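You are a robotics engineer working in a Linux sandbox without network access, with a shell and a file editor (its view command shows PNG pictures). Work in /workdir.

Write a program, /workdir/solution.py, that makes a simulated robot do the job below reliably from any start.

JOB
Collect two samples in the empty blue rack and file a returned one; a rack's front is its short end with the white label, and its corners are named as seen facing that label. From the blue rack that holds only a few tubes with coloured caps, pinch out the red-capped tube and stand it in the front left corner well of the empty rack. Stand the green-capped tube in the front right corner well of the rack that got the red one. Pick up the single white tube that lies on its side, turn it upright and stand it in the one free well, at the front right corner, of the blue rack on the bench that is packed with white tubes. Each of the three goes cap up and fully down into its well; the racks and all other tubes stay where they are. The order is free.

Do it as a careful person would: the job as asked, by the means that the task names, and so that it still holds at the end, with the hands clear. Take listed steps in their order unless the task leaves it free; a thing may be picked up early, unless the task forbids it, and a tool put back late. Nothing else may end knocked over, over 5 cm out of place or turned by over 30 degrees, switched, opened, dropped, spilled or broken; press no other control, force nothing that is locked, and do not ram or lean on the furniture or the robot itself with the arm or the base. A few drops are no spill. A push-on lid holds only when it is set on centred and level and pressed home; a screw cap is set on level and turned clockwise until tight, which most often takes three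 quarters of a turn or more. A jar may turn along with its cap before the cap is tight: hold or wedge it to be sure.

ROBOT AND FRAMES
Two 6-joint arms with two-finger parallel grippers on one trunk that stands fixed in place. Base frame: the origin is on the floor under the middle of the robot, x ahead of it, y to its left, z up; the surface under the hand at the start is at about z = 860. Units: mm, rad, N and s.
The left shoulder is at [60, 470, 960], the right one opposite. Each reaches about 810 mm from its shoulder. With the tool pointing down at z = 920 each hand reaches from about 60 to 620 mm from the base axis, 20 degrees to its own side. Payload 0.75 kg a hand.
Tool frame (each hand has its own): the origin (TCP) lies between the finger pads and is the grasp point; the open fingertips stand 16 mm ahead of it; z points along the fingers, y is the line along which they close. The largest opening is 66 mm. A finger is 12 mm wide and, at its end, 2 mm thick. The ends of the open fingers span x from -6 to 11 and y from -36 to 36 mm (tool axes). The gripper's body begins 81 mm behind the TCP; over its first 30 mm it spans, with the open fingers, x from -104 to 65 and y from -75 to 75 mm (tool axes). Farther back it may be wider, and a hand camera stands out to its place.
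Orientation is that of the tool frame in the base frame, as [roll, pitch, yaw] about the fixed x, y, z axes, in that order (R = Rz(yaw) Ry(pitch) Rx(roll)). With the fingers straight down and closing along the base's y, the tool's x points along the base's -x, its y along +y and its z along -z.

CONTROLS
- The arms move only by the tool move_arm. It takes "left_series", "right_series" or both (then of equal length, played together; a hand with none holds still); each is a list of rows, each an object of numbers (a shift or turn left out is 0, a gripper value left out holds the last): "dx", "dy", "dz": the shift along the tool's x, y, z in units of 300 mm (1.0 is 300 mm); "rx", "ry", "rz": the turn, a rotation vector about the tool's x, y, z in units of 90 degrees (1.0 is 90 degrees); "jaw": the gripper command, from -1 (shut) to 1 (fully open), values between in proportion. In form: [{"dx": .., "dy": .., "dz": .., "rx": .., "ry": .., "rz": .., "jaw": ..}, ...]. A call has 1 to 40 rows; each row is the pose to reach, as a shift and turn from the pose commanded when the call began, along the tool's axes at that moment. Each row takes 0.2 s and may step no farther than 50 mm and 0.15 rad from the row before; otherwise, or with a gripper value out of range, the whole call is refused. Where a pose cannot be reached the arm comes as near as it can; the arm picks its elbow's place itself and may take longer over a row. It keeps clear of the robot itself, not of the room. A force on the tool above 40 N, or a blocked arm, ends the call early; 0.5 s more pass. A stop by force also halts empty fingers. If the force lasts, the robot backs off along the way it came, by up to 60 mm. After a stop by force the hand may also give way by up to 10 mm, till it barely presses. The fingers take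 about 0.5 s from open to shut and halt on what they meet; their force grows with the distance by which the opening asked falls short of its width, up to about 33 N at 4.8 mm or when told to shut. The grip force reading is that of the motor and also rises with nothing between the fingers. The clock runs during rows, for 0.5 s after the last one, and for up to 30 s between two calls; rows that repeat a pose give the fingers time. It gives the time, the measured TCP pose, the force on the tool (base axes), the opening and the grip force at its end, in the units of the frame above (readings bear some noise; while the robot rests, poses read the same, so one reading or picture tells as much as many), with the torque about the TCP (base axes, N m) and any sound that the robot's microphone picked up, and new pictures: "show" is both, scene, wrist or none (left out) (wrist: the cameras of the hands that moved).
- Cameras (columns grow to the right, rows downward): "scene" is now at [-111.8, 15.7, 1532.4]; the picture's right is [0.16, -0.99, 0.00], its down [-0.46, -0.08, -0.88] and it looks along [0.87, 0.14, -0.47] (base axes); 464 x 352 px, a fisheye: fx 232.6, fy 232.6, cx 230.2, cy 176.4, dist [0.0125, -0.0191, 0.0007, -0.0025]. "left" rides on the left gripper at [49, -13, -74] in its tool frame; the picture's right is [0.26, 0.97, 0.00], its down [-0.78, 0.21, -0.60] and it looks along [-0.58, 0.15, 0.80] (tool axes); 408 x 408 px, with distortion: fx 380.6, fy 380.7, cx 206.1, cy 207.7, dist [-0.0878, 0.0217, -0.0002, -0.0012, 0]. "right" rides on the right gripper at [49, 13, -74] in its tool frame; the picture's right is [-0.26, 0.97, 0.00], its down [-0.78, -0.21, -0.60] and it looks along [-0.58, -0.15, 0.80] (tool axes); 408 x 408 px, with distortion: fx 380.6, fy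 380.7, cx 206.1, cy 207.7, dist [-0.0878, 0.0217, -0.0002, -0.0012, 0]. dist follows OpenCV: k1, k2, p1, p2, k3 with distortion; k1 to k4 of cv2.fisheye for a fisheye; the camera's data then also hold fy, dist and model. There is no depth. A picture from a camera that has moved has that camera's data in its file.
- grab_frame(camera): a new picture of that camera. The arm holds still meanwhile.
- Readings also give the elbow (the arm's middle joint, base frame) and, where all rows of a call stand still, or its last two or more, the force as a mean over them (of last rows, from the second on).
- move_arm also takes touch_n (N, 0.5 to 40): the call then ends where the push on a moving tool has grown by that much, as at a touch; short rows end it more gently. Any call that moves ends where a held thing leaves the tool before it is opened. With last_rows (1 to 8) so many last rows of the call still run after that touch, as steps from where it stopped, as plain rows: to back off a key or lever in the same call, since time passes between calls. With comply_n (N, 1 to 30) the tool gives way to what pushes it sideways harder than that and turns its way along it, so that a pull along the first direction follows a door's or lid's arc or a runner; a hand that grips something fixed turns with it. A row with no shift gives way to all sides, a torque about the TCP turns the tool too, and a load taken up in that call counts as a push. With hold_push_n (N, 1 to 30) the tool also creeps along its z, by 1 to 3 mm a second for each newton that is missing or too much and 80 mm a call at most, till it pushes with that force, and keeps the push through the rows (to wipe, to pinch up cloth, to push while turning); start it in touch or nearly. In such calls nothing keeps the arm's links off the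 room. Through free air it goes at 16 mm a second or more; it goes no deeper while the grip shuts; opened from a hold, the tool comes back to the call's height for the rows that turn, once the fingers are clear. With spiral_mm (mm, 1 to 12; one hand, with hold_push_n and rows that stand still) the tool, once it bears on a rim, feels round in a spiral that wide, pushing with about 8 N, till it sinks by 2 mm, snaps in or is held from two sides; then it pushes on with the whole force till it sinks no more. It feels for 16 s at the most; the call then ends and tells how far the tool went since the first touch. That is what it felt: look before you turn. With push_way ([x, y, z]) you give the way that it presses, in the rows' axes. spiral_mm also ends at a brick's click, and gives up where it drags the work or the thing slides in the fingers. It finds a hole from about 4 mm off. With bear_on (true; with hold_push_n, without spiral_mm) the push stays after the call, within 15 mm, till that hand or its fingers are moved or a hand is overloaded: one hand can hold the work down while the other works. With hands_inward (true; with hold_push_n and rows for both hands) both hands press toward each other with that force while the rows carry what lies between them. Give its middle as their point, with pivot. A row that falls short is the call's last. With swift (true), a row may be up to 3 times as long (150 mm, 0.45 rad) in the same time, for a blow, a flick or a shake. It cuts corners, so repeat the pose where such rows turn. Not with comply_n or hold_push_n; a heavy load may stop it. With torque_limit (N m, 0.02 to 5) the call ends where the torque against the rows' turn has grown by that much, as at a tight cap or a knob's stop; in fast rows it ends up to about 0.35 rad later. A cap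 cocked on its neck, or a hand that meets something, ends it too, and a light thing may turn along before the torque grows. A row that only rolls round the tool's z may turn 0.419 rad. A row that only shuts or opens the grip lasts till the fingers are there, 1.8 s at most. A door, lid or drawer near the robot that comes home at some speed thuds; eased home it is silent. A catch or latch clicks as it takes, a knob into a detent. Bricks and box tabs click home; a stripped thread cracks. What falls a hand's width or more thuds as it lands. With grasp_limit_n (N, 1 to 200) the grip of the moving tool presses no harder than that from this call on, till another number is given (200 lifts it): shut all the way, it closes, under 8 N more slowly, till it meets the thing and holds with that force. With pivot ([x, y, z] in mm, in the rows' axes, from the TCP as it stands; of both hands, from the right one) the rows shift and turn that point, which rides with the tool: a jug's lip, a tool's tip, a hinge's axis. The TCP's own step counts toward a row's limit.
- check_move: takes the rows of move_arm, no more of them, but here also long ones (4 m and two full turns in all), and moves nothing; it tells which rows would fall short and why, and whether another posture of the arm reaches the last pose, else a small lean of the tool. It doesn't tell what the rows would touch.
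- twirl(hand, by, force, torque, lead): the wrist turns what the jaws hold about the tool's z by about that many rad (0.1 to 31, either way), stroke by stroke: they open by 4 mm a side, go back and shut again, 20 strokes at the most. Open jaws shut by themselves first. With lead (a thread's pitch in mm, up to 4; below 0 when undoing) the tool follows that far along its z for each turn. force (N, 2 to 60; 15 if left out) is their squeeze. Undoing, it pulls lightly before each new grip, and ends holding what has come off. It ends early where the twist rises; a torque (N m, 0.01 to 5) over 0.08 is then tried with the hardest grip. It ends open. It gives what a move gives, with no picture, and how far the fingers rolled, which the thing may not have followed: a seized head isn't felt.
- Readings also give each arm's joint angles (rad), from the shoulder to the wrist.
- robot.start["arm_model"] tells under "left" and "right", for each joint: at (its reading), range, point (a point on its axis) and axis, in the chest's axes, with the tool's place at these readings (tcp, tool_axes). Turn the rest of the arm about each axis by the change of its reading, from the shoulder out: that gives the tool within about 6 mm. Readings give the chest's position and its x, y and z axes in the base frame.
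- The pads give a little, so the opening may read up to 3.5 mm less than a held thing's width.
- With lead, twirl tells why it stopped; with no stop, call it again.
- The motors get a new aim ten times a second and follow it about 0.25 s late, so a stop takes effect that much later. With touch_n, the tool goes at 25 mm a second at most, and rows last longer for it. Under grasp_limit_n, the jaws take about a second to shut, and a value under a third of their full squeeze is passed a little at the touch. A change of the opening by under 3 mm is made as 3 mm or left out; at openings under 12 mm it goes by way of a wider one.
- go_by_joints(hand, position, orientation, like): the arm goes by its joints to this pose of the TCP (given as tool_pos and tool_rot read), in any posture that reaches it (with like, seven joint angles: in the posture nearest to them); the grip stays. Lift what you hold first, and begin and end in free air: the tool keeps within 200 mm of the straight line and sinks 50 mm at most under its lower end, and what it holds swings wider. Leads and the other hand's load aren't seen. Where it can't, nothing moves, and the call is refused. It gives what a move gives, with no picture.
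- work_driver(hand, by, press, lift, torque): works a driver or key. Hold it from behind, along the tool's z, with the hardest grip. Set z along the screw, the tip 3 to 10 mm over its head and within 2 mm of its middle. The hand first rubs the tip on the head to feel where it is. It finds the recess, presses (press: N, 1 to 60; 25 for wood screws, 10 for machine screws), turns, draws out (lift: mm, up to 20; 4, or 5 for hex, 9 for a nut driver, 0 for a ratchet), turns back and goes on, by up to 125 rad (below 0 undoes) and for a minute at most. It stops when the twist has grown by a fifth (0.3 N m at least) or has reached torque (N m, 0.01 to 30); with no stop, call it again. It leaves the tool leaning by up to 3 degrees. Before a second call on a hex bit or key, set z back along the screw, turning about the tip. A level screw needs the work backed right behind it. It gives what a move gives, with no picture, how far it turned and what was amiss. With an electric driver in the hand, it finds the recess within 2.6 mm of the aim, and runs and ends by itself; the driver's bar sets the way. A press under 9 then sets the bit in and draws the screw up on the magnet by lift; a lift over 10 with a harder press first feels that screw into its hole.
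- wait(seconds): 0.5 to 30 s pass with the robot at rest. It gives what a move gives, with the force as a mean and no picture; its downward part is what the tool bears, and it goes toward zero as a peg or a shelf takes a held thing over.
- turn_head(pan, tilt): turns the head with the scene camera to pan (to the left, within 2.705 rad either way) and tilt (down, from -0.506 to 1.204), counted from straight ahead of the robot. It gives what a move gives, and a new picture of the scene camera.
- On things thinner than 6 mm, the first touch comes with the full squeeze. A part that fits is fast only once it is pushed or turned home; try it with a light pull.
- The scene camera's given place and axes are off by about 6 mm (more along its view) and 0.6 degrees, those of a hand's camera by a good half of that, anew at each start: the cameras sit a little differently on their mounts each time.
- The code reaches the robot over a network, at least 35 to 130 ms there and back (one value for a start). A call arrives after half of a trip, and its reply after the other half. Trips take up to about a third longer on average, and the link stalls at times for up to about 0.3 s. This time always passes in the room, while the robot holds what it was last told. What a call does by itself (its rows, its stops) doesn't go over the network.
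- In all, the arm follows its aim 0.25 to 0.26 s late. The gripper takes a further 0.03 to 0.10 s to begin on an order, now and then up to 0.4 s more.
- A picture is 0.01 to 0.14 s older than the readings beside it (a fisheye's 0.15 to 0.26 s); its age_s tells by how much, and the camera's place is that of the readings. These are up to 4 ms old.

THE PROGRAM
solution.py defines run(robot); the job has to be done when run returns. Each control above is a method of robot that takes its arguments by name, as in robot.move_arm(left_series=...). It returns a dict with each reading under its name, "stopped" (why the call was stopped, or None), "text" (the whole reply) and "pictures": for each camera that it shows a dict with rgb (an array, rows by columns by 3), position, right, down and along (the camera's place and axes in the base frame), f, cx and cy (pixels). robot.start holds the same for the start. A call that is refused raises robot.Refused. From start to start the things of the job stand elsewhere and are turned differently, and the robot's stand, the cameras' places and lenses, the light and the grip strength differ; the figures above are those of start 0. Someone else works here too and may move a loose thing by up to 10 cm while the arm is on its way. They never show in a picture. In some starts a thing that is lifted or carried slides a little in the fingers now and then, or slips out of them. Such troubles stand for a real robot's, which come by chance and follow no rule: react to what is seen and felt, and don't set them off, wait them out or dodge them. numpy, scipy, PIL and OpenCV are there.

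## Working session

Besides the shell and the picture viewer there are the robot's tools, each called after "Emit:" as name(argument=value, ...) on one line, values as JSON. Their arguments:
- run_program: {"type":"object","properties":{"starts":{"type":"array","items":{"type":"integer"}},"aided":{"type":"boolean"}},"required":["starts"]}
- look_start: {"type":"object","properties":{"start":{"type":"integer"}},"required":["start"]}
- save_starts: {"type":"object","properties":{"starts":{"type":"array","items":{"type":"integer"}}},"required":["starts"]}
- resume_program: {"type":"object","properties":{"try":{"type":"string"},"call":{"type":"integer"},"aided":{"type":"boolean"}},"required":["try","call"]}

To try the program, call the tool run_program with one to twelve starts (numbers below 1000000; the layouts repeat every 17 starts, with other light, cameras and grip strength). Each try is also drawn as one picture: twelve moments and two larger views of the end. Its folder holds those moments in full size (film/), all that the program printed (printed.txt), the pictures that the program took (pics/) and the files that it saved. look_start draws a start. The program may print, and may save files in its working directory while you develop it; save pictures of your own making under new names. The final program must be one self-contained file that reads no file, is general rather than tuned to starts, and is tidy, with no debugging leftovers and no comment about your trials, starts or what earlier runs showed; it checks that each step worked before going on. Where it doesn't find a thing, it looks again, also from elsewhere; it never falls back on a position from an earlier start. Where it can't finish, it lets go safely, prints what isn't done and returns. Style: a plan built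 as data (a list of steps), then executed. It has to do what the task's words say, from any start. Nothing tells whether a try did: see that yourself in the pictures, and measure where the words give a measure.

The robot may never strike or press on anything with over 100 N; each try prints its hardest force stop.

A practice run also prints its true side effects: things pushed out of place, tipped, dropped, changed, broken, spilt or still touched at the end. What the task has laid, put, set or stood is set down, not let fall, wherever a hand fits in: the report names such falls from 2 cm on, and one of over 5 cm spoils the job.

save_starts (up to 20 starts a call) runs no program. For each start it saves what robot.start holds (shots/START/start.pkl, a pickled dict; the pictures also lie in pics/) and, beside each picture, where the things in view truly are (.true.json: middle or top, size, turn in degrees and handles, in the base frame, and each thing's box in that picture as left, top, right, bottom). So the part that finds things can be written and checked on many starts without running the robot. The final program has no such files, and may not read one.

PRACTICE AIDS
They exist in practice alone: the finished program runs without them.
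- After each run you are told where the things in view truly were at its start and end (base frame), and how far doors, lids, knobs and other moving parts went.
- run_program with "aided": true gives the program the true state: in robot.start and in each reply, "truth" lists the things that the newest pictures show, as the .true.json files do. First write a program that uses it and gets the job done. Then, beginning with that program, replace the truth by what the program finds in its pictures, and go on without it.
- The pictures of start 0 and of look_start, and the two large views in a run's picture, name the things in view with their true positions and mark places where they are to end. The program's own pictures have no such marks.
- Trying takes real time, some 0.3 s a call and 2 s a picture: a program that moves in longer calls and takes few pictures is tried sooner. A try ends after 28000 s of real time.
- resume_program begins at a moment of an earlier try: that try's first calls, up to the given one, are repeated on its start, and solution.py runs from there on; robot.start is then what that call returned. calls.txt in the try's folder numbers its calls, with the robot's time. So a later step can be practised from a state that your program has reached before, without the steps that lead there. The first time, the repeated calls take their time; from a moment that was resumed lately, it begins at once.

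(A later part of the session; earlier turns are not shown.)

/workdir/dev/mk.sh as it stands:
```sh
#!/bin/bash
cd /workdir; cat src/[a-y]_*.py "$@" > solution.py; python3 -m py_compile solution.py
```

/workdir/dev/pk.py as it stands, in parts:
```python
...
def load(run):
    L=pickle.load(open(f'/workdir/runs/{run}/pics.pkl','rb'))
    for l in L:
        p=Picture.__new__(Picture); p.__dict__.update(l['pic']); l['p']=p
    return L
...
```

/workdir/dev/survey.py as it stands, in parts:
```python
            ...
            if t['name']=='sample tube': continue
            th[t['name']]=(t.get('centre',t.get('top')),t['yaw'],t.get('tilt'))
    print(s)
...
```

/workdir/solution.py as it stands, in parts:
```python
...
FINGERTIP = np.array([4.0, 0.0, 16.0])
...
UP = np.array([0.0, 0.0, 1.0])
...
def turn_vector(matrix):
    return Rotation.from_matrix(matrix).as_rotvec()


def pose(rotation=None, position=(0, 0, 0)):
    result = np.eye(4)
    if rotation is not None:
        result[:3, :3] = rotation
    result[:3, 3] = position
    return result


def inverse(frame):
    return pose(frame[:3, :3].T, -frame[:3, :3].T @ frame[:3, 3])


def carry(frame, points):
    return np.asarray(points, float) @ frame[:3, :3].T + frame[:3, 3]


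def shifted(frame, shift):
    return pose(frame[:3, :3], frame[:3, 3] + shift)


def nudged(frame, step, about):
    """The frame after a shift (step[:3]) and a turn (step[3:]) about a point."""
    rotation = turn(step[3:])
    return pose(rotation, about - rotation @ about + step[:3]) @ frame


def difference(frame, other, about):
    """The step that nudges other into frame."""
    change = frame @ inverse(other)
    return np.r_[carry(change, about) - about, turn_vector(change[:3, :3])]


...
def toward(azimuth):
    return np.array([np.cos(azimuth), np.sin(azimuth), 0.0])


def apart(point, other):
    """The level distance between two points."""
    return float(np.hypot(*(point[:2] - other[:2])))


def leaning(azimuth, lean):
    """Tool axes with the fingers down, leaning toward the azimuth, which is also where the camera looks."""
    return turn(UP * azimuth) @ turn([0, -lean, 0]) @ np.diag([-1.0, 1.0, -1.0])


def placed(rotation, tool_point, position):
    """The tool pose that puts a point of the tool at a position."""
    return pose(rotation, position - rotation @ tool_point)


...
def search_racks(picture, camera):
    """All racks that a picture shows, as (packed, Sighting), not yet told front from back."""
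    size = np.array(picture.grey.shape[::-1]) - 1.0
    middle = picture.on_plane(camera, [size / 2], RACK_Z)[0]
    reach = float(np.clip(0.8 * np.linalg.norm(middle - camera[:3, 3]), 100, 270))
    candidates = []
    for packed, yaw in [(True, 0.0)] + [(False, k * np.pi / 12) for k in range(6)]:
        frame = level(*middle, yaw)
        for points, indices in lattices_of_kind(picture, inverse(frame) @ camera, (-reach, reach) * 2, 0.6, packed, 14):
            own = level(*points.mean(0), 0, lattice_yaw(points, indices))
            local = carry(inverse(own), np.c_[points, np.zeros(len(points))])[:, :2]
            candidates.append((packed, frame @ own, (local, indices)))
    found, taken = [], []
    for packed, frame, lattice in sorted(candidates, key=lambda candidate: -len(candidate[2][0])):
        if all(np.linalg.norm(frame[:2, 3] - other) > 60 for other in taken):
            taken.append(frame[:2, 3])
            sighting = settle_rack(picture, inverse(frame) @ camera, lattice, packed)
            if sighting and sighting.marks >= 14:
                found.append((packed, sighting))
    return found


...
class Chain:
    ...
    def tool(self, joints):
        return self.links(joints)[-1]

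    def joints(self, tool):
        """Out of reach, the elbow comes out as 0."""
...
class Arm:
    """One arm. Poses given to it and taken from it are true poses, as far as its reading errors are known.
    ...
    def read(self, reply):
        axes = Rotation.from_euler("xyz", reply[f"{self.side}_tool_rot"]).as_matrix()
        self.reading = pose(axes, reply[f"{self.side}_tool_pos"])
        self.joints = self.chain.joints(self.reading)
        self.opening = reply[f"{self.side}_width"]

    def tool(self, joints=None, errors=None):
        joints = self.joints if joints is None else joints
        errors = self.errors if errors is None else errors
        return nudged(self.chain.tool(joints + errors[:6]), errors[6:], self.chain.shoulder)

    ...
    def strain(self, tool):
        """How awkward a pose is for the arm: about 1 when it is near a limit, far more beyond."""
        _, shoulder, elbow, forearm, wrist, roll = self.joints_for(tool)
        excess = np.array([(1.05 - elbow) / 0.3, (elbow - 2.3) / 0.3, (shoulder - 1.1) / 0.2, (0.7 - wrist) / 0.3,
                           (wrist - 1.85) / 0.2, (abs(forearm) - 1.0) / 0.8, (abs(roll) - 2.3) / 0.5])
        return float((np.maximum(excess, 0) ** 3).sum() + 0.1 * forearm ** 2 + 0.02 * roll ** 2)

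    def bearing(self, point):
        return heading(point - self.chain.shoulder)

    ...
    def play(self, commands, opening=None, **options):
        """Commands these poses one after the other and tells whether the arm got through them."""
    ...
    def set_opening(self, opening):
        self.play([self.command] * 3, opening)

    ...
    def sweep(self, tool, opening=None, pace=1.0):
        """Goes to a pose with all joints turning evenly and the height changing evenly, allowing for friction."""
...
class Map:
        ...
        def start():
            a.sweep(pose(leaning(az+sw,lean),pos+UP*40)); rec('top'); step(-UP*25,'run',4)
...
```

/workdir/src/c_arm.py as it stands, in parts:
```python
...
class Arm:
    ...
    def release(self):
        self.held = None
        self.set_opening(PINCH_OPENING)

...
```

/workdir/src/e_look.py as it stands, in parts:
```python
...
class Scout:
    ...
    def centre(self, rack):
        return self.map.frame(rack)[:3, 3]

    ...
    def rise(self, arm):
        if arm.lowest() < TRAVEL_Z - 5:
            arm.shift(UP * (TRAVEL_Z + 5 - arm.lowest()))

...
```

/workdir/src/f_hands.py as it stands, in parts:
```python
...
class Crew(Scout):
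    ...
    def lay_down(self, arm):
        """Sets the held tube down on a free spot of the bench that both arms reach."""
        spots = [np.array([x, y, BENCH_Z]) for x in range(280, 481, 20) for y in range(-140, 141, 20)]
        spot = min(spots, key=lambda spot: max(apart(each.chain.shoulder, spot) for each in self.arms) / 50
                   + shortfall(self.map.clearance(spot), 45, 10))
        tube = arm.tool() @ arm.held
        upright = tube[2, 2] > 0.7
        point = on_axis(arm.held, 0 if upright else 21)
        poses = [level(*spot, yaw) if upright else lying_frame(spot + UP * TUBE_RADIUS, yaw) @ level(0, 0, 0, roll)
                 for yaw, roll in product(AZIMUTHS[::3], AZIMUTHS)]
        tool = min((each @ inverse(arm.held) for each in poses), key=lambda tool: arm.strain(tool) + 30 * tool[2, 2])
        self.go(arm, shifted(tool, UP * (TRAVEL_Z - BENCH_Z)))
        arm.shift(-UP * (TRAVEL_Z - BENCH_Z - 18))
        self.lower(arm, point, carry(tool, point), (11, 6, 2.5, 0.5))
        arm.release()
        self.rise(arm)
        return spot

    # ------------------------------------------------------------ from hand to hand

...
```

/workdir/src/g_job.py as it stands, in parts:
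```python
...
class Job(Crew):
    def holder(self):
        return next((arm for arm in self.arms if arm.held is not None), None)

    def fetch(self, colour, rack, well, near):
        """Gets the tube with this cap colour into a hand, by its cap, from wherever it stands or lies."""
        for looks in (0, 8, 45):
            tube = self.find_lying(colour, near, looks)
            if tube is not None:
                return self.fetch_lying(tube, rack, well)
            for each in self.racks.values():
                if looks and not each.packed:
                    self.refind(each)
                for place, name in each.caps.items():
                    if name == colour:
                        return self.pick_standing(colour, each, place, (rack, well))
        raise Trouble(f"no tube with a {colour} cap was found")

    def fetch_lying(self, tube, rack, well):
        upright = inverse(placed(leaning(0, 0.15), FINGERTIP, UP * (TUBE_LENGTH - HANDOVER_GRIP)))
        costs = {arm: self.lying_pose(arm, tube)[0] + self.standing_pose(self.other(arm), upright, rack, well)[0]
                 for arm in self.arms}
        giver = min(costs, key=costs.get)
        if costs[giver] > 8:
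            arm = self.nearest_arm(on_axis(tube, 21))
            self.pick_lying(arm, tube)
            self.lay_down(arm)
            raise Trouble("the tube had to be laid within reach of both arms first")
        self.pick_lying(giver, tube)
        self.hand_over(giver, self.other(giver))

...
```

```bash
cd /workdir && cat > dev/e11.py <<'EOF'

import pickle
def descend(a, point, goal, heights, variant, D, tag):
    for height in heights:
        here=carry(a.tool(), point); outward=toward(a.joints[0]); sideways=np.cross(UP,outward)
        out,side,up=(goal+UP*height-here)@np.array([outward,sideways,UP]).T
        reach=apart(here,a.chain.shoulder)
        lead=(a.chain.joints(a.command)[0]-a.joints[0])*reach
        slack=0.003*reach
        if abs(side)>0.35 and height>=2:
            sg=np.sign(side); s=sg*max(0,slack-sg*lead)+0.7*side
        else: s=side-lead
        shift=outward*np.clip(0.5*out,0.2*up,-0.2*up)+UP*up
        n=int(abs(up)/4)+1
        if variant==0: cmds=[shifted(a.command,shift*(k+1)/n+sideways*s) for k in range(n)]
        else:
            base=nudged(a.command,np.r_[0,0,0,UP*s/reach],a.chain.shoulder)
            cmds=[shifted(base,shift*(k+1)/n) for k in range(n)]
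        a.play(cmds); r=a.last
        e=(carry(a.tool(),point)-goal-UP*height)@np.array([outward,sideways,UP]).T
        D.append(dict(tag=tag,variant=variant,h=height,e=e,before=-np.array([out,side]),s=s,lead=lead,aim=a.chain.joints(a.command),q=a.joints,F=r[a.side+'_wrist_force'],tilt=turn_vector(a.tool()[:3,:3]@a.goalrot.T)))
def run(robot):
    D=[]; rng=np.random.default_rng(int(abs(robot.start['left_tool_pos'][0])*10))
    for side in ('left','right'):
        a=Arm(robot,side); o=Arm(robot,'right' if side=='left' else 'left')
        o.sweep(pose(leaning(0,0.1),[300,400*np.sign(o.chain.shoulder[1]),1040]))
        for trial in range(8):
            sg=np.sign(a.chain.shoulder[1])
            while True:
                pos=np.array([rng.uniform(300,440),sg*rng.uniform(-40,220),900.0]); az=a.bearing(pos)+rng.uniform(-1,1); lean=rng.uniform(0.13,0.5)
                held=inverse(placed(leaning(0,lean),FINGERTIP,UP*33)); foot=held[:3,3]; R=leaning(az,lean)
                if a.strain(placed(R,foot,pos))<1.5 and a.strain(placed(R,foot,pos+UP*60))<3: break
            a.goalrot=R
            for variant in (0,1):
                a.sweep(placed(R,foot,pos+UP*50+np.r_[rng.uniform(-40,40,2),0]))
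                a.sweep(placed(R,foot,pos+UP*62)); a.sweep(placed(R,foot,pos+UP*33))
                descend(a,foot,pos,(27,21,16,12,8,5,2,-2,-6),variant,D,(side,trial))
    pickle.dump(D,open('d.pkl','wb'))
EOF
cat src/[a-d]_*.py dev/e11.py > solution.py && python3 -m py_compile solution.py
```

```text
(no output)
```

Emit:
run_program(starts=[3], aided=true)

```text
start 3: the program crashed; ended at 205 s after 198 calls; force stops 0; side effects: none; picture: runs/019_start3/film.png
truly, at the start (base frame, mm): red capped tube middle [520.0, 32.0, 881.0], turned -90.0 degrees; empty rack well a1 top [431.0, -47.0, 862.0], turned 72.0 degrees; green capped tube middle [520.0, -31.0, 881.0], turned -90.0 degrees; empty rack well h1 top [450.0, 13.0, 862.0], turned 72.0 degrees; stray tube middle [410.0, 179.0, 864.0], turned -90.0 degrees; full rack well h1 top [370.0, -201.0, 862.0], turned -90.0 degrees; sample tube middle [371.0, -139.0, 883.0], turned 135.0 degrees; sample tube middle [371.0, -148.0, 883.0], turned 90.0 degrees; sample tube middle [370.0, -157.0, 883.0], turned 0.0 degrees; sample tube middle [371.0, -166.0, 883.0], turned 135.0 degrees; sample tube middle [370.0, -175.0, 883.0], turned 0.0 degrees; sample tube middle [380.0, -138.0, 883.0], turned 180.0 degrees; sample tube middle [379.0, -148.0, 883.0], turned 45.0 degrees; sample tube middle [379.0, -157.0, 883.0], turned 45.0 degrees; sample tube middle [371.0, -183.0, 883.0], turned 180.0 degrees; sample tube middle [380.0, -166.0, 883.0], turned 135.0 degrees
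truly, at the end (base frame, mm): red capped tube middle [520.0, 32.0, 881.0], turned -90.0 degrees; empty rack well a1 top [431.0, -47.0, 862.0], turned 72.0 degrees; green capped tube middle [520.0, -31.0, 881.0], turned -90.0 degrees; empty rack well h1 top [450.0, 13.0, 862.0], turned 72.0 degrees; stray tube middle [410.0, 179.0, 864.0], turned -90.0 degrees; full rack well h1 top [370.0, -201.0, 862.0], turned -90.0 degrees; clear key middle [601.0, 215.0, 881.0], slid to -0.0 (shut 0.0, open 2.0); tube reader middle [650.0, 240.0, 891.0], turned -90.0 degrees; sample tube middle [425.0, -202.0, 883.0], turned 90.0 degrees; sample tube middle [434.0, -202.0, 883.0], turned 90.0 degrees; sample tube middle [416.0, -201.0, 883.0], turned 180.0 degrees; sample tube middle [442.0, -202.0, 883.0], turned 0.0 degrees; sample tube middle [406.0, -201.0, 883.0], turned -45.0 degrees; sample tube middle [452.0, -202.0, 883.0], turned 90.0 degrees; sample tube middle [397.0, -202.0, 883.0], turned 0.0 degrees; sample tube middle [461.0, -201.0, 883.0], turned -135.0 degrees
truly, parts that move: clear key slides from 0 (shut) to 2 (open) mm: -0 at the start, -0 to -0 on the way, -0 at the end; scanner hood turns from 0 (shut) to 100 (open) degrees: -0 at the start, -0 to -0 on the way, -0 at the end; covers drawer slides from 0 (shut) to 380 (open) mm: 0 at the start, 0 to 0 on the way, 0 at the end
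Traceback (most recent call last):
  File "solution.py", line 1030, in run
    descend(a,foot,pos,(27,21,16,12,8,5,2,-2,-6),variant,D,(side,trial))
    ~~~~~~~^^^^^^^^^^^^^^^^^^^^^^^^^^^^^^^^^^^^^^^^^^^^^^^^^^^^^^^^^^^^^
  File "solution.py", line 1012, in descend
    a.play(cmds); r=a.last
    ~~~~~~^^^^^^
  File "solution.py", line 819, in play
    reply = self.robot.move_arm(**{f"{self.side}_series": rows}, **options)
Refused: row 1 steps farther than a row can; nothing moved
```

```bash
cd /workdir && tail -5 runs/019*/calls.txt; ls runs/019*
```

```text
193 195.9 s move_arm
194 198.9 s move_arm
195 203.2 s move_arm
196 204.2 s move_arm
197 205.2 s move_arm
calls.txt
film
film.png
pics
printed.txt
solution.py
```

View /workdir/runs/019_start3/film.png

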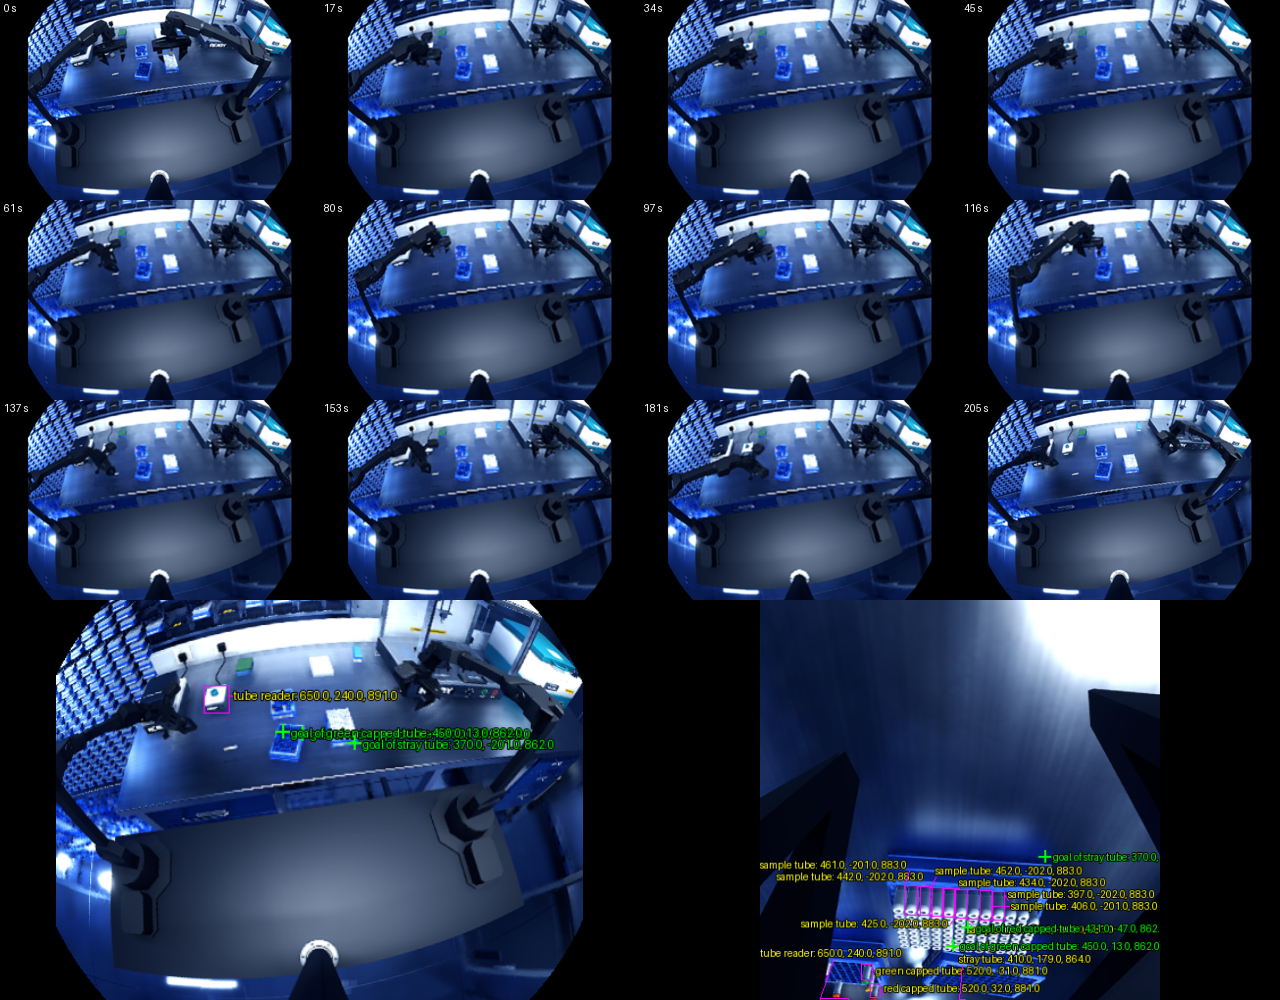

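```bash
cd /workdir && python3 - <<'EOF'
s=open('dev/e11.py').read()
s=s.replace("""    for side in ('left','right'):
        a=Arm(robot,side); o=Arm(robot,'right' if side=='left' else 'left')
""","""    arms=[Arm(robot,'left'),Arm(robot,'right')]
    for a,o in (arms,arms[::-1]):
        side=a.side
""").replace("range(8)","range(6)").replace("""(side,trial))
    pickle.dump""","""(side,trial))
            pickle.dump""")
open('dev/e11.py','w').write(s)
EOF
cat src/[a-d]_*.py dev/e11.py > solution.py && python3 -m py_compile solution.py; tail -4 solution.py
```

```text
                a.sweep(placed(R,foot,pos+UP*50+np.r_[rng.uniform(-40,40,2),0]))
                a.sweep(placed(R,foot,pos+UP*62)); a.sweep(placed(R,foot,pos+UP*33))
                descend(a,foot,pos,(27,21,16,12,8,5,2,-2,-6),variant,D,(side,trial))
            pickle.dump(D,open('d.pkl','wb'))
```

Emit:
run_program(starts=[3], aided=true)

```text
start 3: the program ran to its end; ended at 297 s after 290 calls; force stops 0; side effects: none; picture: runs/020_start3/film.png
truly, at the start (base frame, mm): red capped tube middle [520.0, 32.0, 881.0], turned -90.0 degrees; empty rack well a1 top [431.0, -47.0, 862.0], turned 72.0 degrees; green capped tube middle [520.0, -31.0, 881.0], turned -90.0 degrees; empty rack well h1 top [450.0, 13.0, 862.0], turned 72.0 degrees; stray tube middle [410.0, 179.0, 864.0], turned -90.0 degrees; full rack well h1 top [370.0, -201.0, 862.0], turned -90.0 degrees; sample tube middle [371.0, -139.0, 883.0], turned 135.0 degrees; sample tube middle [371.0, -148.0, 883.0], turned 90.0 degrees; sample tube middle [370.0, -157.0, 883.0], turned 0.0 degrees; sample tube middle [371.0, -166.0, 883.0], turned 135.0 degrees; sample tube middle [370.0, -175.0,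 883.0], turned 0.0 degrees; sample tube middle [380.0, -138.0, 883.0], turned 180.0 degrees; sample tube middle [379.0, -148.0, 883.0], turned 45.0 degrees; sample tube middle [379.0, -157.0, 883.0], turned 45.0 degrees; sample tube middle [371.0, -183.0, 883.0], turned 180.0 degrees; sample tube middle [380.0, -166.0, 883.0], turned 135.0 degrees
truly, at the end (base frame, mm): red capped tube middle [520.0, 32.0, 881.0], turned -90.0 degrees; empty rack well a1 top [431.0, -47.0, 862.0], turned 72.0 degrees; empty rack well h1 top [450.0, 13.0, 862.0], turned 72.0 degrees; stray tube middle [410.0, 179.0, 864.0], turned -90.0 degrees; full rack well h1 top [370.0, -201.0, 862.0], turned -90.0 degrees; sample tube middle [388.0, -157.0, 883.0], turned 0.0 degrees; sample tube middle [389.0, -166.0, 883.0], turned 135.0 degrees; sample tube middle [398.0, -156.0, 883.0], turned -135.0 degrees; sample tube middle [397.0, -165.0, 883.0], turned -90.0 degrees; sample tube middle [379.0, -157.0, 883.0], turned 45.0 degrees; sample tube middle [380.0, -166.0, 883.0], turned 135.0 degrees; sample tube middle [388.0, -147.0, 883.0], turned -45.0 degrees; sample tube middle [388.0, -174.0, 883.0], turned -90.0 degrees; sample tube middle [397.0, -147.0, 883.0], turned -90.0 degrees; sample tube middle [398.0, -174.0, 883.0], turned 180.0 degrees; sample tube middle [379.0, -148.0, 883.0], turned 45.0 degrees
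truly, parts that move: clear key slides from 0 (shut) to 2 (open) mm: -0 at the start, -0 to -0 on the way, -0 at the end
```

```bash
cd /workdir && cat > dev/t28.py <<'EOF'
import pickle,sys,glob,numpy as np
np.set_printoptions(suppress=True,precision=2,linewidth=200)
D=sum([pickle.load(open(f,'rb')) for r in sys.argv[1].split(',') for f in glob.glob(f'/workdir/runs/{r}*/d.pkl')],[])
for v in sorted({d['variant'] for d in D}):
    H=sorted({d['h'] for d in D if d['variant']==v},reverse=True)
    print('variant',v,'heights',H)
    E=np.array([[d['e'] for d in D if d['variant']==v and d['h']==h] for h in H])
    for k,n in enumerate('rtz'): print('  ',n,'mean',E[...,k].mean(1),'rms',np.sqrt((E[...,k]**2).mean(1)))
    print('   worst',np.hypot(E[...,0],E[...,1]).max(1))
    print('   tilt',np.abs([d['tilt']*1e3 for d in D if d['variant']==v and d['h']==H[-2]]).max(0))
if len(sys.argv)>2:
  for tag in sorted({(d['tag'],d['variant']) for d in D}):
    R=[d for d in D if (d['tag'],d['variant'])==tag]; k=int(sys.argv[2])
    print(tag[0][0][0],tag[0][1],tag[1],' '.join('%5.1f'%x for x in [R[0]['before'][k]]+[d['e'][k] for d in R]),'|',' '.join('%4.1f'%d['s'] for d in R) if k==1 else '')
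EOF
python3 dev/t28.py 020 1; python3 dev/t28.py 020 0 | tail -24
```

```text
variant 0 heights [27, 21, 16, 12, 8, 5, 2, -2, -6]
   r mean [0.3  0.66 0.22 0.18 0.13 0.17 0.11 0.19 0.19] rms [0.66 0.8  0.53 0.46 0.35 0.37 0.54 0.6  0.49]
   t mean [ 0.49  0.   -0.01 -0.05  0.24  0.2   0.05  0.03  0.21] rms [0.79 0.45 0.52 0.64 0.58 0.51 0.19 0.27 0.47]
   z mean [ 0.07  0.16  0.06  0.1  -0.11  0.16  0.27 -0.05 -0.14] rms [0.62 0.87 0.63 0.69 0.38 0.55 0.86 0.76 0.44]
   worst [1.58 1.61 1.61 1.97 1.36 1.76 1.37 1.11 1.26]
   tilt [7.68 6.97 9.76]
variant 1 heights [27, 21, 16, 12, 8, 5, 2, -2, -6]
   r mean [ 0.42  0.17  0.22  0.28  0.1  -0.04  0.17  0.18  0.07] rms [0.66 0.54 0.48 0.53 0.38 0.3  0.38 0.48 0.47]
   t mean [0.34 0.33 0.05 0.03 0.11 0.05 0.16 0.25 0.34] rms [0.91 0.73 0.5  0.41 0.4  0.38 0.36 0.55 0.56]
   z mean [-0.21  0.18  0.4  -0.02 -0.2   0.28  0.02  0.19  0.21] rms [0.62 1.75 0.64 0.75 0.8  0.52 0.68 0.57 0.93]
   worst [2.38 1.69 1.21 1.24 0.9  0.75 1.06 1.32 1.52]
   tilt [ 9.91 10.11  6.2 ]
l 0 0  -1.1  -0.2  -0.2  -0.2  -0.1   0.1   0.1   0.1   0.1  -0.0 |  2.0 -0.7  0.4 -0.3 -0.0  0.0  0.0 -0.0  0.0
l 0 1   0.3   0.1   0.1   0.1   0.4   0.4   0.3   0.1   0.0   0.2 |  2.0  0.1 -0.1 -0.2 -1.3 -0.7  1.2  0.1  0.4
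l 1 0  -1.4  -0.3  -0.1  -0.2  -0.3  -0.3  -0.2  -0.2  -0.2   0.1 |  2.5 -0.9 -0.2 -0.1  0.1  0.3 -0.0 -0.3  0.4
l 1 1  -2.2  -1.1   0.0  -0.1  -0.5   0.9   0.7   0.3  -0.4   0.2 |  2.1  0.8 -1.9  0.0  1.3 -1.4 -0.5  1.9  0.3
l 2 0  -1.0   1.3   1.1  -0.3  -0.6   1.3   1.6   0.4  -0.2   1.0 |  3.7 -2.0 -0.8  2.2  1.3 -2.2 -1.1  1.9  0.2
l 2 1  -1.4   2.0   1.7  -0.0  -0.3  -0.3  -0.5   0.7   1.2   1.4 |  4.1 -1.6 -1.2  0.7  0.1  0.3  1.5 -0.9 -0.2
l 3 0   0.2   0.3   0.4  -0.3  -0.4   0.3   0.5   0.3  -0.0  -0.0 |  1.2 -0.2 -1.3  1.7  0.9 -0.9 -1.4  1.3 -0.0
l 3 1   0.2   1.1   1.3   0.2  -0.0   0.0   0.1   0.0   0.1   0.1 |  2.4 -1.5 -0.9  1.5  0.1  0.0  0.0  0.4  0.0
l 4 0   0.9  -0.2   0.0   0.2  -0.1  -0.0   0.0   0.1   0.1   0.2 | -0.6  1.8 -0.0  0.0  0.0  0.0 -0.0  0.1 -0.0
l 4 1   1.0   0.8  -0.8   1.2   0.5  -0.1  -0.1  -0.1   0.3   0.2 | -0.7 -0.6  3.3 -2.3 -0.3  1.9  0.1  0.1  0.1
l 5 0   1.7   1.1  -0.6   1.4   2.0   1.2   0.0   0.2   0.6   0.9 | -1.2 -0.8  4.1 -1.7 -1.4 -0.8  3.1 -0.1  0.1
l 5 1   0.8   0.3   0.9   0.3   0.6   0.6  -0.4   0.9   1.1   0.9 | -0.5  2.6 -1.6  0.5 -1.3 -0.4  2.6 -1.2 -0.3
r 0 0   0.3   0.3   0.3   0.5  -0.2  -0.3  -0.1  -0.1   0.2   0.0 | -0.8 -0.2 -0.0 -1.3  1.4 -0.3  0.0  0.0 -0.0
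r 0 1  -0.7   0.8  -0.1  -1.0   0.5   0.5   0.2   0.1   0.1   0.3 |  0.5 -2.6  0.3  1.4 -1.9 -0.3  1.4 -0.0 -0.0
r 1 0   0.7  -0.2  -0.5  -0.5  -0.6   0.5   0.1  -0.2  -0.5  -0.5 | -2.9  0.3  1.2  0.3  0.4 -2.9  1.3 -0.4  0.3
r 1 1   1.2   1.0   0.2   0.1   0.0  -0.4  -0.3  -0.0   0.4   0.1 | -2.2 -1.3  0.5 -0.0  0.4  1.4 -1.0 -0.7 -0.1
r 2 0   0.3   0.3  -0.4  -0.5  -0.2  -0.4  -0.2  -0.1  -0.2  -0.1 |  0.3 -0.3  1.5  0.4 -2.0  1.5 -1.3 -0.2  0.3
r 2 1  -1.0  -1.1   0.4  -0.2  -0.8  -0.3  -0.2  -0.3  -0.3  -0.3 |  3.1  0.8 -3.3  1.2  1.7 -0.8  0.0 -0.0  0.0
r 3 0   1.3   1.2  -0.1   0.0  -0.1   0.3   0.1   0.0   0.2   0.3 | -0.9 -0.8  2.7 -0.3  0.1  0.0 -0.0 -0.0  0.1
r 3 1  -0.6   0.2   0.3   0.2   0.3   0.2   0.6   0.4   0.4   0.7 |  0.8 -1.0  0.0  0.1  0.0 -0.0 -0.8  1.3  0.0
r 4 0   1.8   1.2   0.0  -0.3   0.1   0.4   0.2  -0.1  -0.0  -0.1 | -2.5 -0.8  1.8  0.2 -0.4 -1.3  1.5  0.3 -0.5
r 4 1   0.9  -0.2  -0.2  -0.4  -0.3  -0.2  -0.1  -0.0  -0.2  -0.1 | -0.6  1.4 -0.5  1.8 -1.5  0.1 -0.4  0.4 -0.0
r 5 0   1.3   1.1   0.1   0.0  -0.0  -0.1   0.2   0.2   0.2   0.5 | -2.9 -0.8  0.4  0.5 -0.3  0.0  0.0 -0.0 -0.1
r 5 1   1.9   0.2   0.1   0.2  -0.0   0.0   0.3   0.1   0.3   0.5 | -3.9  0.6 -0.2  0.0  0.2 -0.5  0.0  0.5 -0.4
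l 0 0  -0.8   1.0   0.9   0.0   0.2   0.1   0.6  -0.6   0.7   0.7 | 
l 0 1  -1.1   0.4   1.1   0.3  -0.4   0.4   0.0   0.6   0.7   0.4 | 
l 1 0   1.6   0.6  -0.4  -0.4   0.4   0.2   0.4  -0.2  -0.1   0.2 | 
l 1 1   1.5   0.3  -0.4   0.0  -0.3   0.3  -0.0  -0.2   0.8   0.1 | 
l 2 0  -0.6  -0.9   1.1  -0.1  -0.2   0.4   0.6   1.3   1.1   0.4 | 
l 2 1  -0.1   1.3  -0.2  -0.5   0.4   0.2  -0.1   0.5   0.2   0.6 | 
l 3 0  -0.1  -0.3   0.9   0.2   0.8   0.3   0.3   0.1   0.8   0.2 | 
l 3 1   1.2   0.0   0.3  -0.0   0.3   0.3  -0.4   0.2   0.6  -0.0 | 
l 4 0   0.0  -0.2   0.2  -0.9   0.0  -0.1  -0.3   0.6   0.2  -0.7 | 
l 4 1  -0.7  -0.7   0.4   0.3   0.9  -0.8  -0.5  -0.1  -0.4   0.3 | 
l 5 0  -0.9   0.1   1.0   0.8   0.0   0.5   0.3  -0.0  -0.3   0.9 | 
l 5 1   0.5   0.8  -0.3   0.2   0.1  -0.3   0.2   0.6   0.7   0.1 | 
r 0 0  -0.7   1.1   0.4   0.4   0.9  -0.1   0.1  -0.1   0.3   0.3 | 
r 0 1   1.4   0.7  -0.6  -0.5   0.4  -0.2  -0.2   0.6  -0.4   0.7 | 
r 1 0   0.2   0.2   1.2   0.6   0.3  -0.6  -0.2   0.8  -0.5  -0.4 | 
r 1 1   0.1   0.3   1.0   0.4   1.2  -0.0  -0.5  -0.2  -0.1   0.6 | 
r 2 0   0.7   0.8   0.4   0.2   0.5   0.6  -0.3  -0.2   0.6  -0.2 | 
r 2 1   0.7   0.7   0.3   0.6  -0.1   0.5   0.4   0.0   0.4  -0.4 | 
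r 3 0   1.3   0.0   0.8   0.7  -0.6   0.0   0.6   0.2  -0.8  -0.0 | 
r 3 1   0.5  -0.2   0.3   1.0   0.1  -0.0   0.5  -0.2  -0.1   0.0 | 
r 4 0  -0.5   1.0   1.0   0.7   0.3   0.2  -0.1  -0.3   0.6   0.4 | 
r 4 1   0.3   0.7   0.4   0.7   0.5   0.3   0.1  -0.2  -0.2  -0.7 | 
r 5 0   0.1   0.1   0.5   0.6  -0.4  -0.1   0.0  -0.3  -0.3   0.8 | 
r 5 1   0.0   0.8  -0.2   0.1   0.2   0.5   0.0   0.4  -0.1  -0.8 | 
```

```bash
cd /workdir
cat > dev/e12.py <<'EOF'

def run(robot):
    np.set_printoptions(suppress=True,precision=1,linewidth=200)
    a=Arm(robot,'left'); pos=np.array([330,300,940.0]); R=leaning(a.bearing(pos),0.1)
    def probe(tag):
        a.sweep(pose(R,pos+UP*40)); a.sweep(pose(R,pos))
        print(tag,difference(a.reading,pose(R,pos),pos)*[1,1,1,1e3,1e3,1e3])
    probe('before'); probe('before')
    a.set_opening(0)
    for kind in ('force','force'):
        ok=a.shift(-UP*130,stride=5.0); r=a.last
        print('stop',ok,r['stopped'],r['left_wrist_force'],a.reading[:3,3]); print(r['text'][:400])
        a.play([a.command]); print('still',a.reading[:3,3],a.last['stopped'],a.last['left_wrist_force'])
        a.shift(UP*50); print('up',a.reading[:3,3])
        probe('after')
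        goal=shifted(a.reading,UP*5)
        r=robot.go_by_joints(hand='left',position=goal[:3,3].tolist(),orientation=Rotation.from_matrix(goal[:3,:3]).as_euler('xyz').tolist(),like=a.last['left_joint angles'])
        a.read(r); a.command=goal; print('gbj',r['stopped'],difference(a.reading,goal,pos)*[1,1,1,1e3,1e3,1e3])
        probe('resynced')
EOF
cat src/[a-d]_*.py dev/e12.py > solution.py && python3 -m py_compile solution.py; python3 -c "
import pickle;d=pickle.load(open('shots/2/start.pkl','rb'));print(d.keys())"
```

```text
dict_keys(['stopped', 'text', 'time_s', 'left_tool_pos', 'left_tool_rot', 'left_wrist_force', 'left_wrist_torque', 'left_width', 'left_gripper_force', 'left_joint angles', 'left_elbow', 'right_tool_pos', 'right_tool_rot', 'right_wrist_force', 'right_wrist_torque', 'right_width', 'right_gripper_force', 'right_joint angles', 'right_elbow', 'chest position', 'chest axes', 'head pan, tilt', 'pictures', 'arm_model'])
```

Emit:
run_program(starts=[3], aided=true)

```text
start 3: the program ran to its end; ended at 31 s after 21 calls; force stops 2, the hardest at 61 N; side effects: none; picture: runs/021_start3/film.png
truly, at the start (base frame, mm): red capped tube middle [520.0, 32.0, 881.0], turned -90.0 degrees; empty rack well a1 top [431.0, -47.0, 862.0], turned 72.0 degrees; green capped tube middle [520.0, -31.0, 881.0], turned -90.0 degrees; empty rack well h1 top [450.0, 13.0, 862.0], turned 72.0 degrees; stray tube middle [410.0, 179.0, 864.0], turned -90.0 degrees; full rack well h1 top [370.0, -201.0, 862.0], turned -90.0 degrees; sample tube middle [371.0, -139.0, 883.0], turned 135.0 degrees; sample tube middle [371.0, -148.0, 883.0], turned 90.0 degrees; sample tube middle [370.0, -157.0, 883.0], turned 0.0 degrees; sample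 tube middle [371.0, -166.0, 883.0], turned 135.0 degrees; sample tube middle [370.0, -175.0, 883.0], turned 0.0 degrees; sample tube middle [380.0, -138.0, 883.0], turned 180.0 degrees; sample tube middle [379.0, -148.0, 883.0], turned 45.0 degrees; sample tube middle [379.0, -157.0, 883.0], turned 45.0 degrees; sample tube middle [371.0, -183.0, 883.0], turned 180.0 degrees; sample tube middle [380.0, -166.0, 883.0], turned 135.0 degrees
truly, at the end (base frame, mm): red capped tube middle [520.0, 32.0, 881.0], turned -90.0 degrees; empty rack well a1 top [431.0, -47.0, 862.0], turned 72.0 degrees; green capped tube middle [520.0, -31.0, 881.0], turned -90.0 degrees; empty rack well h1 top [450.0, 13.0, 862.0], turned 72.0 degrees; stray tube middle [410.0, 179.0, 864.0], turned -90.0 degrees; full rack well h1 top [370.0, -201.0, 862.0], turned -90.0 degrees; sample tube middle [371.0, -139.0, 883.0], turned 135.0 degrees; sample tube middle [371.0, -148.0, 883.0], turned 90.0 degrees; sample tube middle [370.0, -157.0, 883.0], turned 0.0 degrees; sample tube middle [371.0, -166.0, 883.0], turned 135.0 degrees; sample tube middle [370.0, -175.0, 883.0], turned 0.0 degrees; sample tube middle [380.0, -138.0, 883.0], turned 180.0 degrees; sample tube middle [379.0, -148.0, 883.0], turned 45.0 degrees; sample tube middle [379.0, -157.0, 883.0], turned 45.0 degrees; sample tube middle [371.0, -183.0, 883.0], turned 180.0 degrees; sample tube middle [380.0, -166.0, 883.0], turned 135.0 degrees
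truly, parts that move: covers drawer slides from 0 (shut) to 380 (open) mm: 0 at the start, 0 to 0 on the way, 0 at the end
before [ -1.2  -1.1   1.5 -10.7  -2.7  -2.7]
before [-1.  -0.3  1.2 -7.3 -4.9 -2.3]
stop False stopped in row 18 (left hand): the force on the tool passed its limit at 58 N (the readings are from after the stop); the commanded pose is now the measured one [-7.1, 3.0, -2.1] [330.7 297.5 877. ]
time_s: 11.2
left_tool_pos: [330.7, 297.5, 877.0]
left_tool_rot: [-3.135, 0.112, 2.576]
left_wrist_force: [-7.1, 3.0, -2.1]
left_wrist_torque: [-0.23, -0.33, 0.05]
left_width: 0.0
left_gripper_force: 0.1
left_joint angles: [0.562, 0.007, 0.0, 2.224, 0.01, 0.799, -0.01]
left_elbow: [111.9, 436.9, 1260.0]
right_tool_pos: [260.1, -128.1, 1076.5]
right_tool_rot: [-3.133, -0.006, -3.14]
right_wrist_for
still [330.9 297.8 877. ] None [-4.4, 2.2, 0.0]
up [329.  299.1 917.5]
after [-0.1 -1.  -1.3 -2.9 -1.7  1.9]
gbj None [-1.9  1.1 -5.3  5.8  9.3 -1. ]
resynced [-3.  -0.4 -4.4  6.3  9.   3.1]
stop False stopped in row 16 (left hand): the force on the tool passed its limit at 61 N (the readings are from after the stop); the commanded pose is now the measured one [-3.2, 1.0, 2.5] [327.3 299.1 876.7]
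time_s: 23.0
left_tool_pos: [327.3, 299.1, 876.7]
left_tool_rot: [-3.14, 0.101, 2.583]
left_wrist_force: [-3.2, 1.0, 2.5]
left_wrist_torque: [-0.11, -0.18, -0.04]
left_width: 0.0
left_gripper_force: 0.0
left_joint angles: [0.567, 0.003, 0.0, 2.229, 0.0, 0.81, 0.009]
left_elbow: [110.9, 437.1, 1260.0]
right_tool_pos: [260.2, -128.0, 1076.9]
right_tool_rot: [-3.133, -0.006, -3.14]
right_wrist_force:
still [327.3 299.1 876.8] None [-2.1, 0.0, 0.9]
up [326.2 300.  917. ]
after [-1.  -1.3 -0.7 -0.9  5.3  6.7]
gbj None [-2.6  1.6 -5.9  7.4 11.9 -0. ]
resynced [-3.4  2.8 -3.3 10.6  6.3 -3.4]
```

```bash
cd /workdir && cat > dev/ed.py <<'EOF'
def sub(path, old, new, count=1):
    s=open('/workdir/'+path).read(); assert s.count(old)>=1, (path, old); open('/workdir/'+path,'w').write(s.replace(old,new) if count==0 else s.replace(old,new,count))
def between(path, start, end, new):
    s=open('/workdir/'+path).read(); i=s.index(start); j=s.index(end,i) if end else len(s); open('/workdir/'+path,'w').write(s[:i]+new+s[j:])
A,B,C,D,E,F,G=['src/'+n+'.py' for n in 'a_geom b_vision c_arm d_world e_look f_hands g_job'.split()]
EOF
python3 - <<'EOF'
exec(open('/workdir/dev/ed.py').read())
sub('dev/dbg.py',"t.get('middle',","t.get('centre',")
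sub(G,'''                    if name == colour:
''','''                    if name == colour:
                        self.last_seen[colour] = self.centre(each)
''')
sub(G,'''                    self.lay_down(arm)
                if self.holder() is None:''','''                    self.last_seen[colour] = self.lay_down(arm)
                if self.holder() is None:''')
sub(G,"return self.fetch_lying(tube, rack, well)","return self.fetch_lying(colour, tube, rack, well)")
sub(G,"def fetch_lying(self, tube, rack, well):","def fetch_lying(self, colour, tube, rack, well):")
sub(G,"        self.lay_down(self.holder())\n","        self.last_seen[colour] = self.lay_down(self.holder())\n")
sub(F,'''        arm.release()
        self.rise(arm)

    # ------------------------------------------------------------ from hand''','''        arm.release()
        self.rise(arm)
        return spot

    # ------------------------------------------------------------ from hand''')
EOF
dev/mk.sh dev/dbg.py
```

```text
(no output)
```

Emit:
run_program(starts=[2,3], aided=true)

```text
start 2: the program ran to its end; ended at 1688 s after 1381 calls; force stops 0; side effects: none; picture: runs/022_start2/film.png
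truly, at the start (base frame, mm): empty rack well a1 top [396.0, 6.0, 862.0], turned 113.0 degrees; green capped tube middle [470.0, -31.0, 881.0], turned -90.0 degrees; empty rack well h1 top [371.0, 63.0, 862.0], turned 113.0 degrees; stray tube middle [360.0, 179.0, 864.0], turned -90.0 degrees; full rack well h1 top [320.0, -201.0, 862.0], turned -90.0 degrees; sample tube middle [321.0, -139.0, 883.0], turned 135.0 degrees; sample tube middle [321.0, -148.0, 883.0], turned 90.0 degrees; sample tube middle [330.0, -138.0, 883.0], turned 180.0 degrees; sample tube middle [320.0, -157.0, 883.0], turned 0.0 degrees; sample tube middle [329.0, -148.0, 883.0], turned 45.0 degrees; sample tube middle [338.0, -138.0, 883.0], turned -90.0 degrees; sample tube middle [321.0, -166.0, 883.0], turned 135.0 degrees; sample tube middle [329.0, -157.0, 883.0], turned 45.0 degrees; sample tube middle [338.0, -147.0, 883.0], turned -45.0 degrees; sample tube middle [330.0, -166.0, 883.0], turned 135.0 degrees; sample tube middle [320.0, -175.0, 883.0], turned 0.0 degrees
truly, at the end (base frame, mm): red capped tube middle [282.0, 94.0, 864.0], turned -148.0 degrees; empty rack well a1 top [394.0, 5.0, 862.0], turned 113.0 degrees; green capped tube middle [370.0, 62.0, 881.0], turned -72.0 degrees; empty rack well h1 top [369.0, 63.0, 862.0], turned 113.0 degrees; full rack well h1 top [317.0, -206.0, 862.0], turned -89.0 degrees; sample tube middle [389.0, -205.0, 883.0], turned 1.0 degrees; sample tube middle [398.0, -204.0, 883.0], turned 91.0 degrees; sample tube middle [380.0, -196.0, 883.0], turned 136.0 degrees; sample tube middle [407.0, -204.0, 883.0], turned -134.0 degrees; sample tube middle [389.0, -196.0, 883.0], turned 91.0 degrees; sample tube middle [416.0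, -204.0, 883.0], turned -44.0 degrees; sample tube middle [398.0, -195.0, 883.0], turned 46.0 degrees; sample tube middle [380.0, -187.0, 883.0], turned 46.0 degrees; sample tube middle [407.0, -195.0, 883.0], turned -44.0 degrees; sample tube middle [389.0, -187.0, 883.0], turned -134.0 degrees; sample tube middle [416.0, -195.0, 883.0], turned -179.0 degrees
truly, parts that move: scan key slides from 0 (shut) to 2 (open) mm: -0 at the start, -0 to -0 on the way, -0 at the end; clear key slides from 0 (shut) to 2 (open) mm: -0 at the start, -0 to -0 on the way, -0 at the end; scanner hood turns from 0 (shut) to 100 (open) degrees: -0 at the start, -0 to -0 on the way, -0 at the end; covers drawer slides from 0 (shut) to 380 (open) mm: 0 at the start, 0 to 0 on the way, 0 at the end; picker guard slides from 0 (shut) to 300 (open) mm: 0 at the start, 0 to 0 on the way, 0 at the end
The red tube: the tube landed on the well's rim.
The red tube: the tube has slid in the fingers.
The red tube: the tube landed on the well's rim.
The red tube: the tube has slid in the fingers.
The red tube: the tube landed on the well's rim.
The red tube: the tube has slid in the fingers.
The red tube: the tube had to be laid within reach of both arms first.
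The red tube: the tube had to be laid within reach of both arms first.
The red tube: the tube had to be laid within reach of both arms first.
The red tube: the tube had to be laid within reach of both arms first.
The red tube: the tube had to be laid within reach of both arms first.
The red tube: the tube had to be laid within reach of both arms first.
The red tube: the tube had to be laid within reach of both arms first.
The red tube: the tube had to be laid within reach of both arms first.
The red tube: the tube had to be laid within reach of both arms first.
The red tube: the tube had to be laid within reach of both arms first.
The white tube: the lying tube is not where it was.
The white tube: the tube slipped out of the fingers.
The red tube: the tube had to be laid within reach of both arms first.
The red tube: the tube had to be laid within reach of both arms first.
The red tube: the tube had to be laid within reach of both arms first.
The red tube: the tube had to be laid within reach of both arms first.
The red tube: the tube had to be laid within reach of both arms first.
The red tube: the tube had to be laid within reach of both arms first.
The red tube: the tube had to be laid within reach of both arms first.
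The red tube: the tube had to be laid within reach of both arms first.
The red tube: the tube had to be laid within reach of both arms first.
The red tube: the tube had to be laid within reach of both arms first.
The red tube: the tube had to be laid within reach of both arms first.
The red tube: the tube had to be laid within reach of both arms first.
The red tube: the tube had to be laid within reach of both arms first.
The red tube: the tube had to be laid within reach of both arms first.
The red tube: the tube had to be laid within reach of both arms first.
The red tube: the tube had to be laid within reach of both arms first.
Not done: stand the red-capped tube in the empty rack's front left well (too many attempts failed).

start 3: the program ran to its end; ended at 1540 s after 1121 calls; force stops 0; side effects: none; picture: runs/022_start3/film.png
truly, at the start (base frame, mm): red capped tube middle [520.0, 32.0, 881.0], turned -90.0 degrees; empty rack well a1 top [431.0, -47.0, 862.0], turned 72.0 degrees; green capped tube middle [520.0, -31.0, 881.0], turned -90.0 degrees; empty rack well h1 top [450.0, 13.0, 862.0], turned 72.0 degrees; stray tube middle [410.0, 179.0, 864.0], turned -90.0 degrees; full rack well h1 top [370.0, -201.0, 862.0], turned -90.0 degrees; sample tube middle [371.0, -139.0, 883.0], turned 135.0 degrees; sample tube middle [371.0, -148.0, 883.0], turned 90.0 degrees; sample tube middle [370.0, -157.0, 883.0], turned 0.0 degrees; sample tube middle [371.0, -166.0, 883.0], turned 135.0 degrees; sample tube middle [370.0, -175.0, 883.0], turned 0.0 degrees; sample tube middle [380.0, -138.0, 883.0], turned 180.0 degrees; sample tube middle [379.0, -148.0, 883.0], turned 45.0 degrees; sample tube middle [379.0, -157.0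, 883.0], turned 45.0 degrees; sample tube middle [371.0, -183.0, 883.0], turned 180.0 degrees; sample tube middle [380.0, -166.0, 883.0], turned 135.0 degrees
truly, at the end (base frame, mm): red capped tube middle [431.0, -44.0, 881.0], turned -93.0 degrees; empty rack well a1 top [431.0, -44.0, 862.0], turned 73.0 degrees; green capped tube middle [521.0, -32.0, 881.0], turned -90.0 degrees; empty rack well h1 top [449.0, 17.0, 862.0], turned 73.0 degrees; stray tube middle [370.0, -201.0, 883.0], turned -137.0 degrees; full rack well h1 top [370.0, -201.0, 862.0], turned -90.0 degrees; sample tube middle [379.0, -201.0, 883.0], turned -45.0 degrees; sample tube middle [388.0, -201.0, 883.0], turned -90.0 degrees; sample tube middle [397.0, -201.0, 883.0], turned 0.0 degrees; sample tube middle [370.0, -192.0, 883.0], turned 0.0 degrees; sample tube middle [406.0, -201.0, 883.0], turned -45.0 degrees; sample tube middle [379.0, -192.0, 883.0], turned 180.0 degrees; sample tube middle [415.0, -201.0, 883.0], turned 180.0 degrees; sample tube middle [388.0, -192.0, 883.0], turned -45.0 degrees; sample tube middle [397.0, -192.0, 883.0], turned 0.0 degrees; sample tube middle [424.0, -201.0, 883.0], turned 90.0 degrees
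truly, parts that move: clear key slides from 0 (shut) to 2 (open) mm: -0 at the start, -0 to -0 on the way, -0 at the end; scanner hood turns from 0 (shut) to 100 (open) degrees: -0 at the start, -0 to -0 on the way, -0 at the end; covers drawer slides from 0 (shut) to 380 (open) mm: 0 at the start, 0 to 0 on the way, 0 at the end; scan key slides from 0 (shut) to 2 (open) mm: -0 at the start, -0 to -0 on the way, -0 at the end
The red tube: the tube landed on the well's rim.
The red tube: the cameras disagree about the tube.
The red tube: the tube landed on the well's rim.
The red tube: the tube landed on the well's rim.
The red tube: the tube has slid in the fingers.
The green tube: the green cap is not where it was.
The green tube: the green cap is not where it was.
The green tube: the green cap is not where it was.
The green tube: the green cap is not where it was.
The green tube: the green cap is not where it was.
The green tube: the green cap is not where it was.
The green tube: the green cap is not where it was.
The green tube: the green cap is not where it was.
The green tube: the green cap is not where it was.
The green tube: the green cap is not where it was.
The green tube: the green cap is not where it was.
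The green tube: the green cap is not where it was.
The green tube: the green cap is not where it was.
The green tube: the green cap is not where it was.
The green tube: the green cap is not where it was.
The green tube: the green cap is not where it was.
The white tube: the rack has been moved.
The white tube: the rack has been moved.
The white tube: the rack has been moved.
The green tube: the green cap is not where it was.
The green tube: the green cap is not where it was.
The green tube: the green cap is not where it was.
The green tube: the green cap is not where it was.
The green tube: the green cap is not where it was.
The green tube: the green cap is not where it was.
The green tube: the green cap is not where it was.
The green tube: the green cap is not where it was.
The green tube: the green cap is not where it was.
The green tube: the green cap is not where it was.
The green tube: the green cap is not where it was.
The green tube: the green cap is not where it was.
The green tube: the green cap is not where it was.
The green tube: the green cap is not where it was.
The green tube: the green cap is not where it was.
The green tube: the green cap is not where it was.
Not done: stand the green-capped tube in the same rack's front right well (too many attempts failed).
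```

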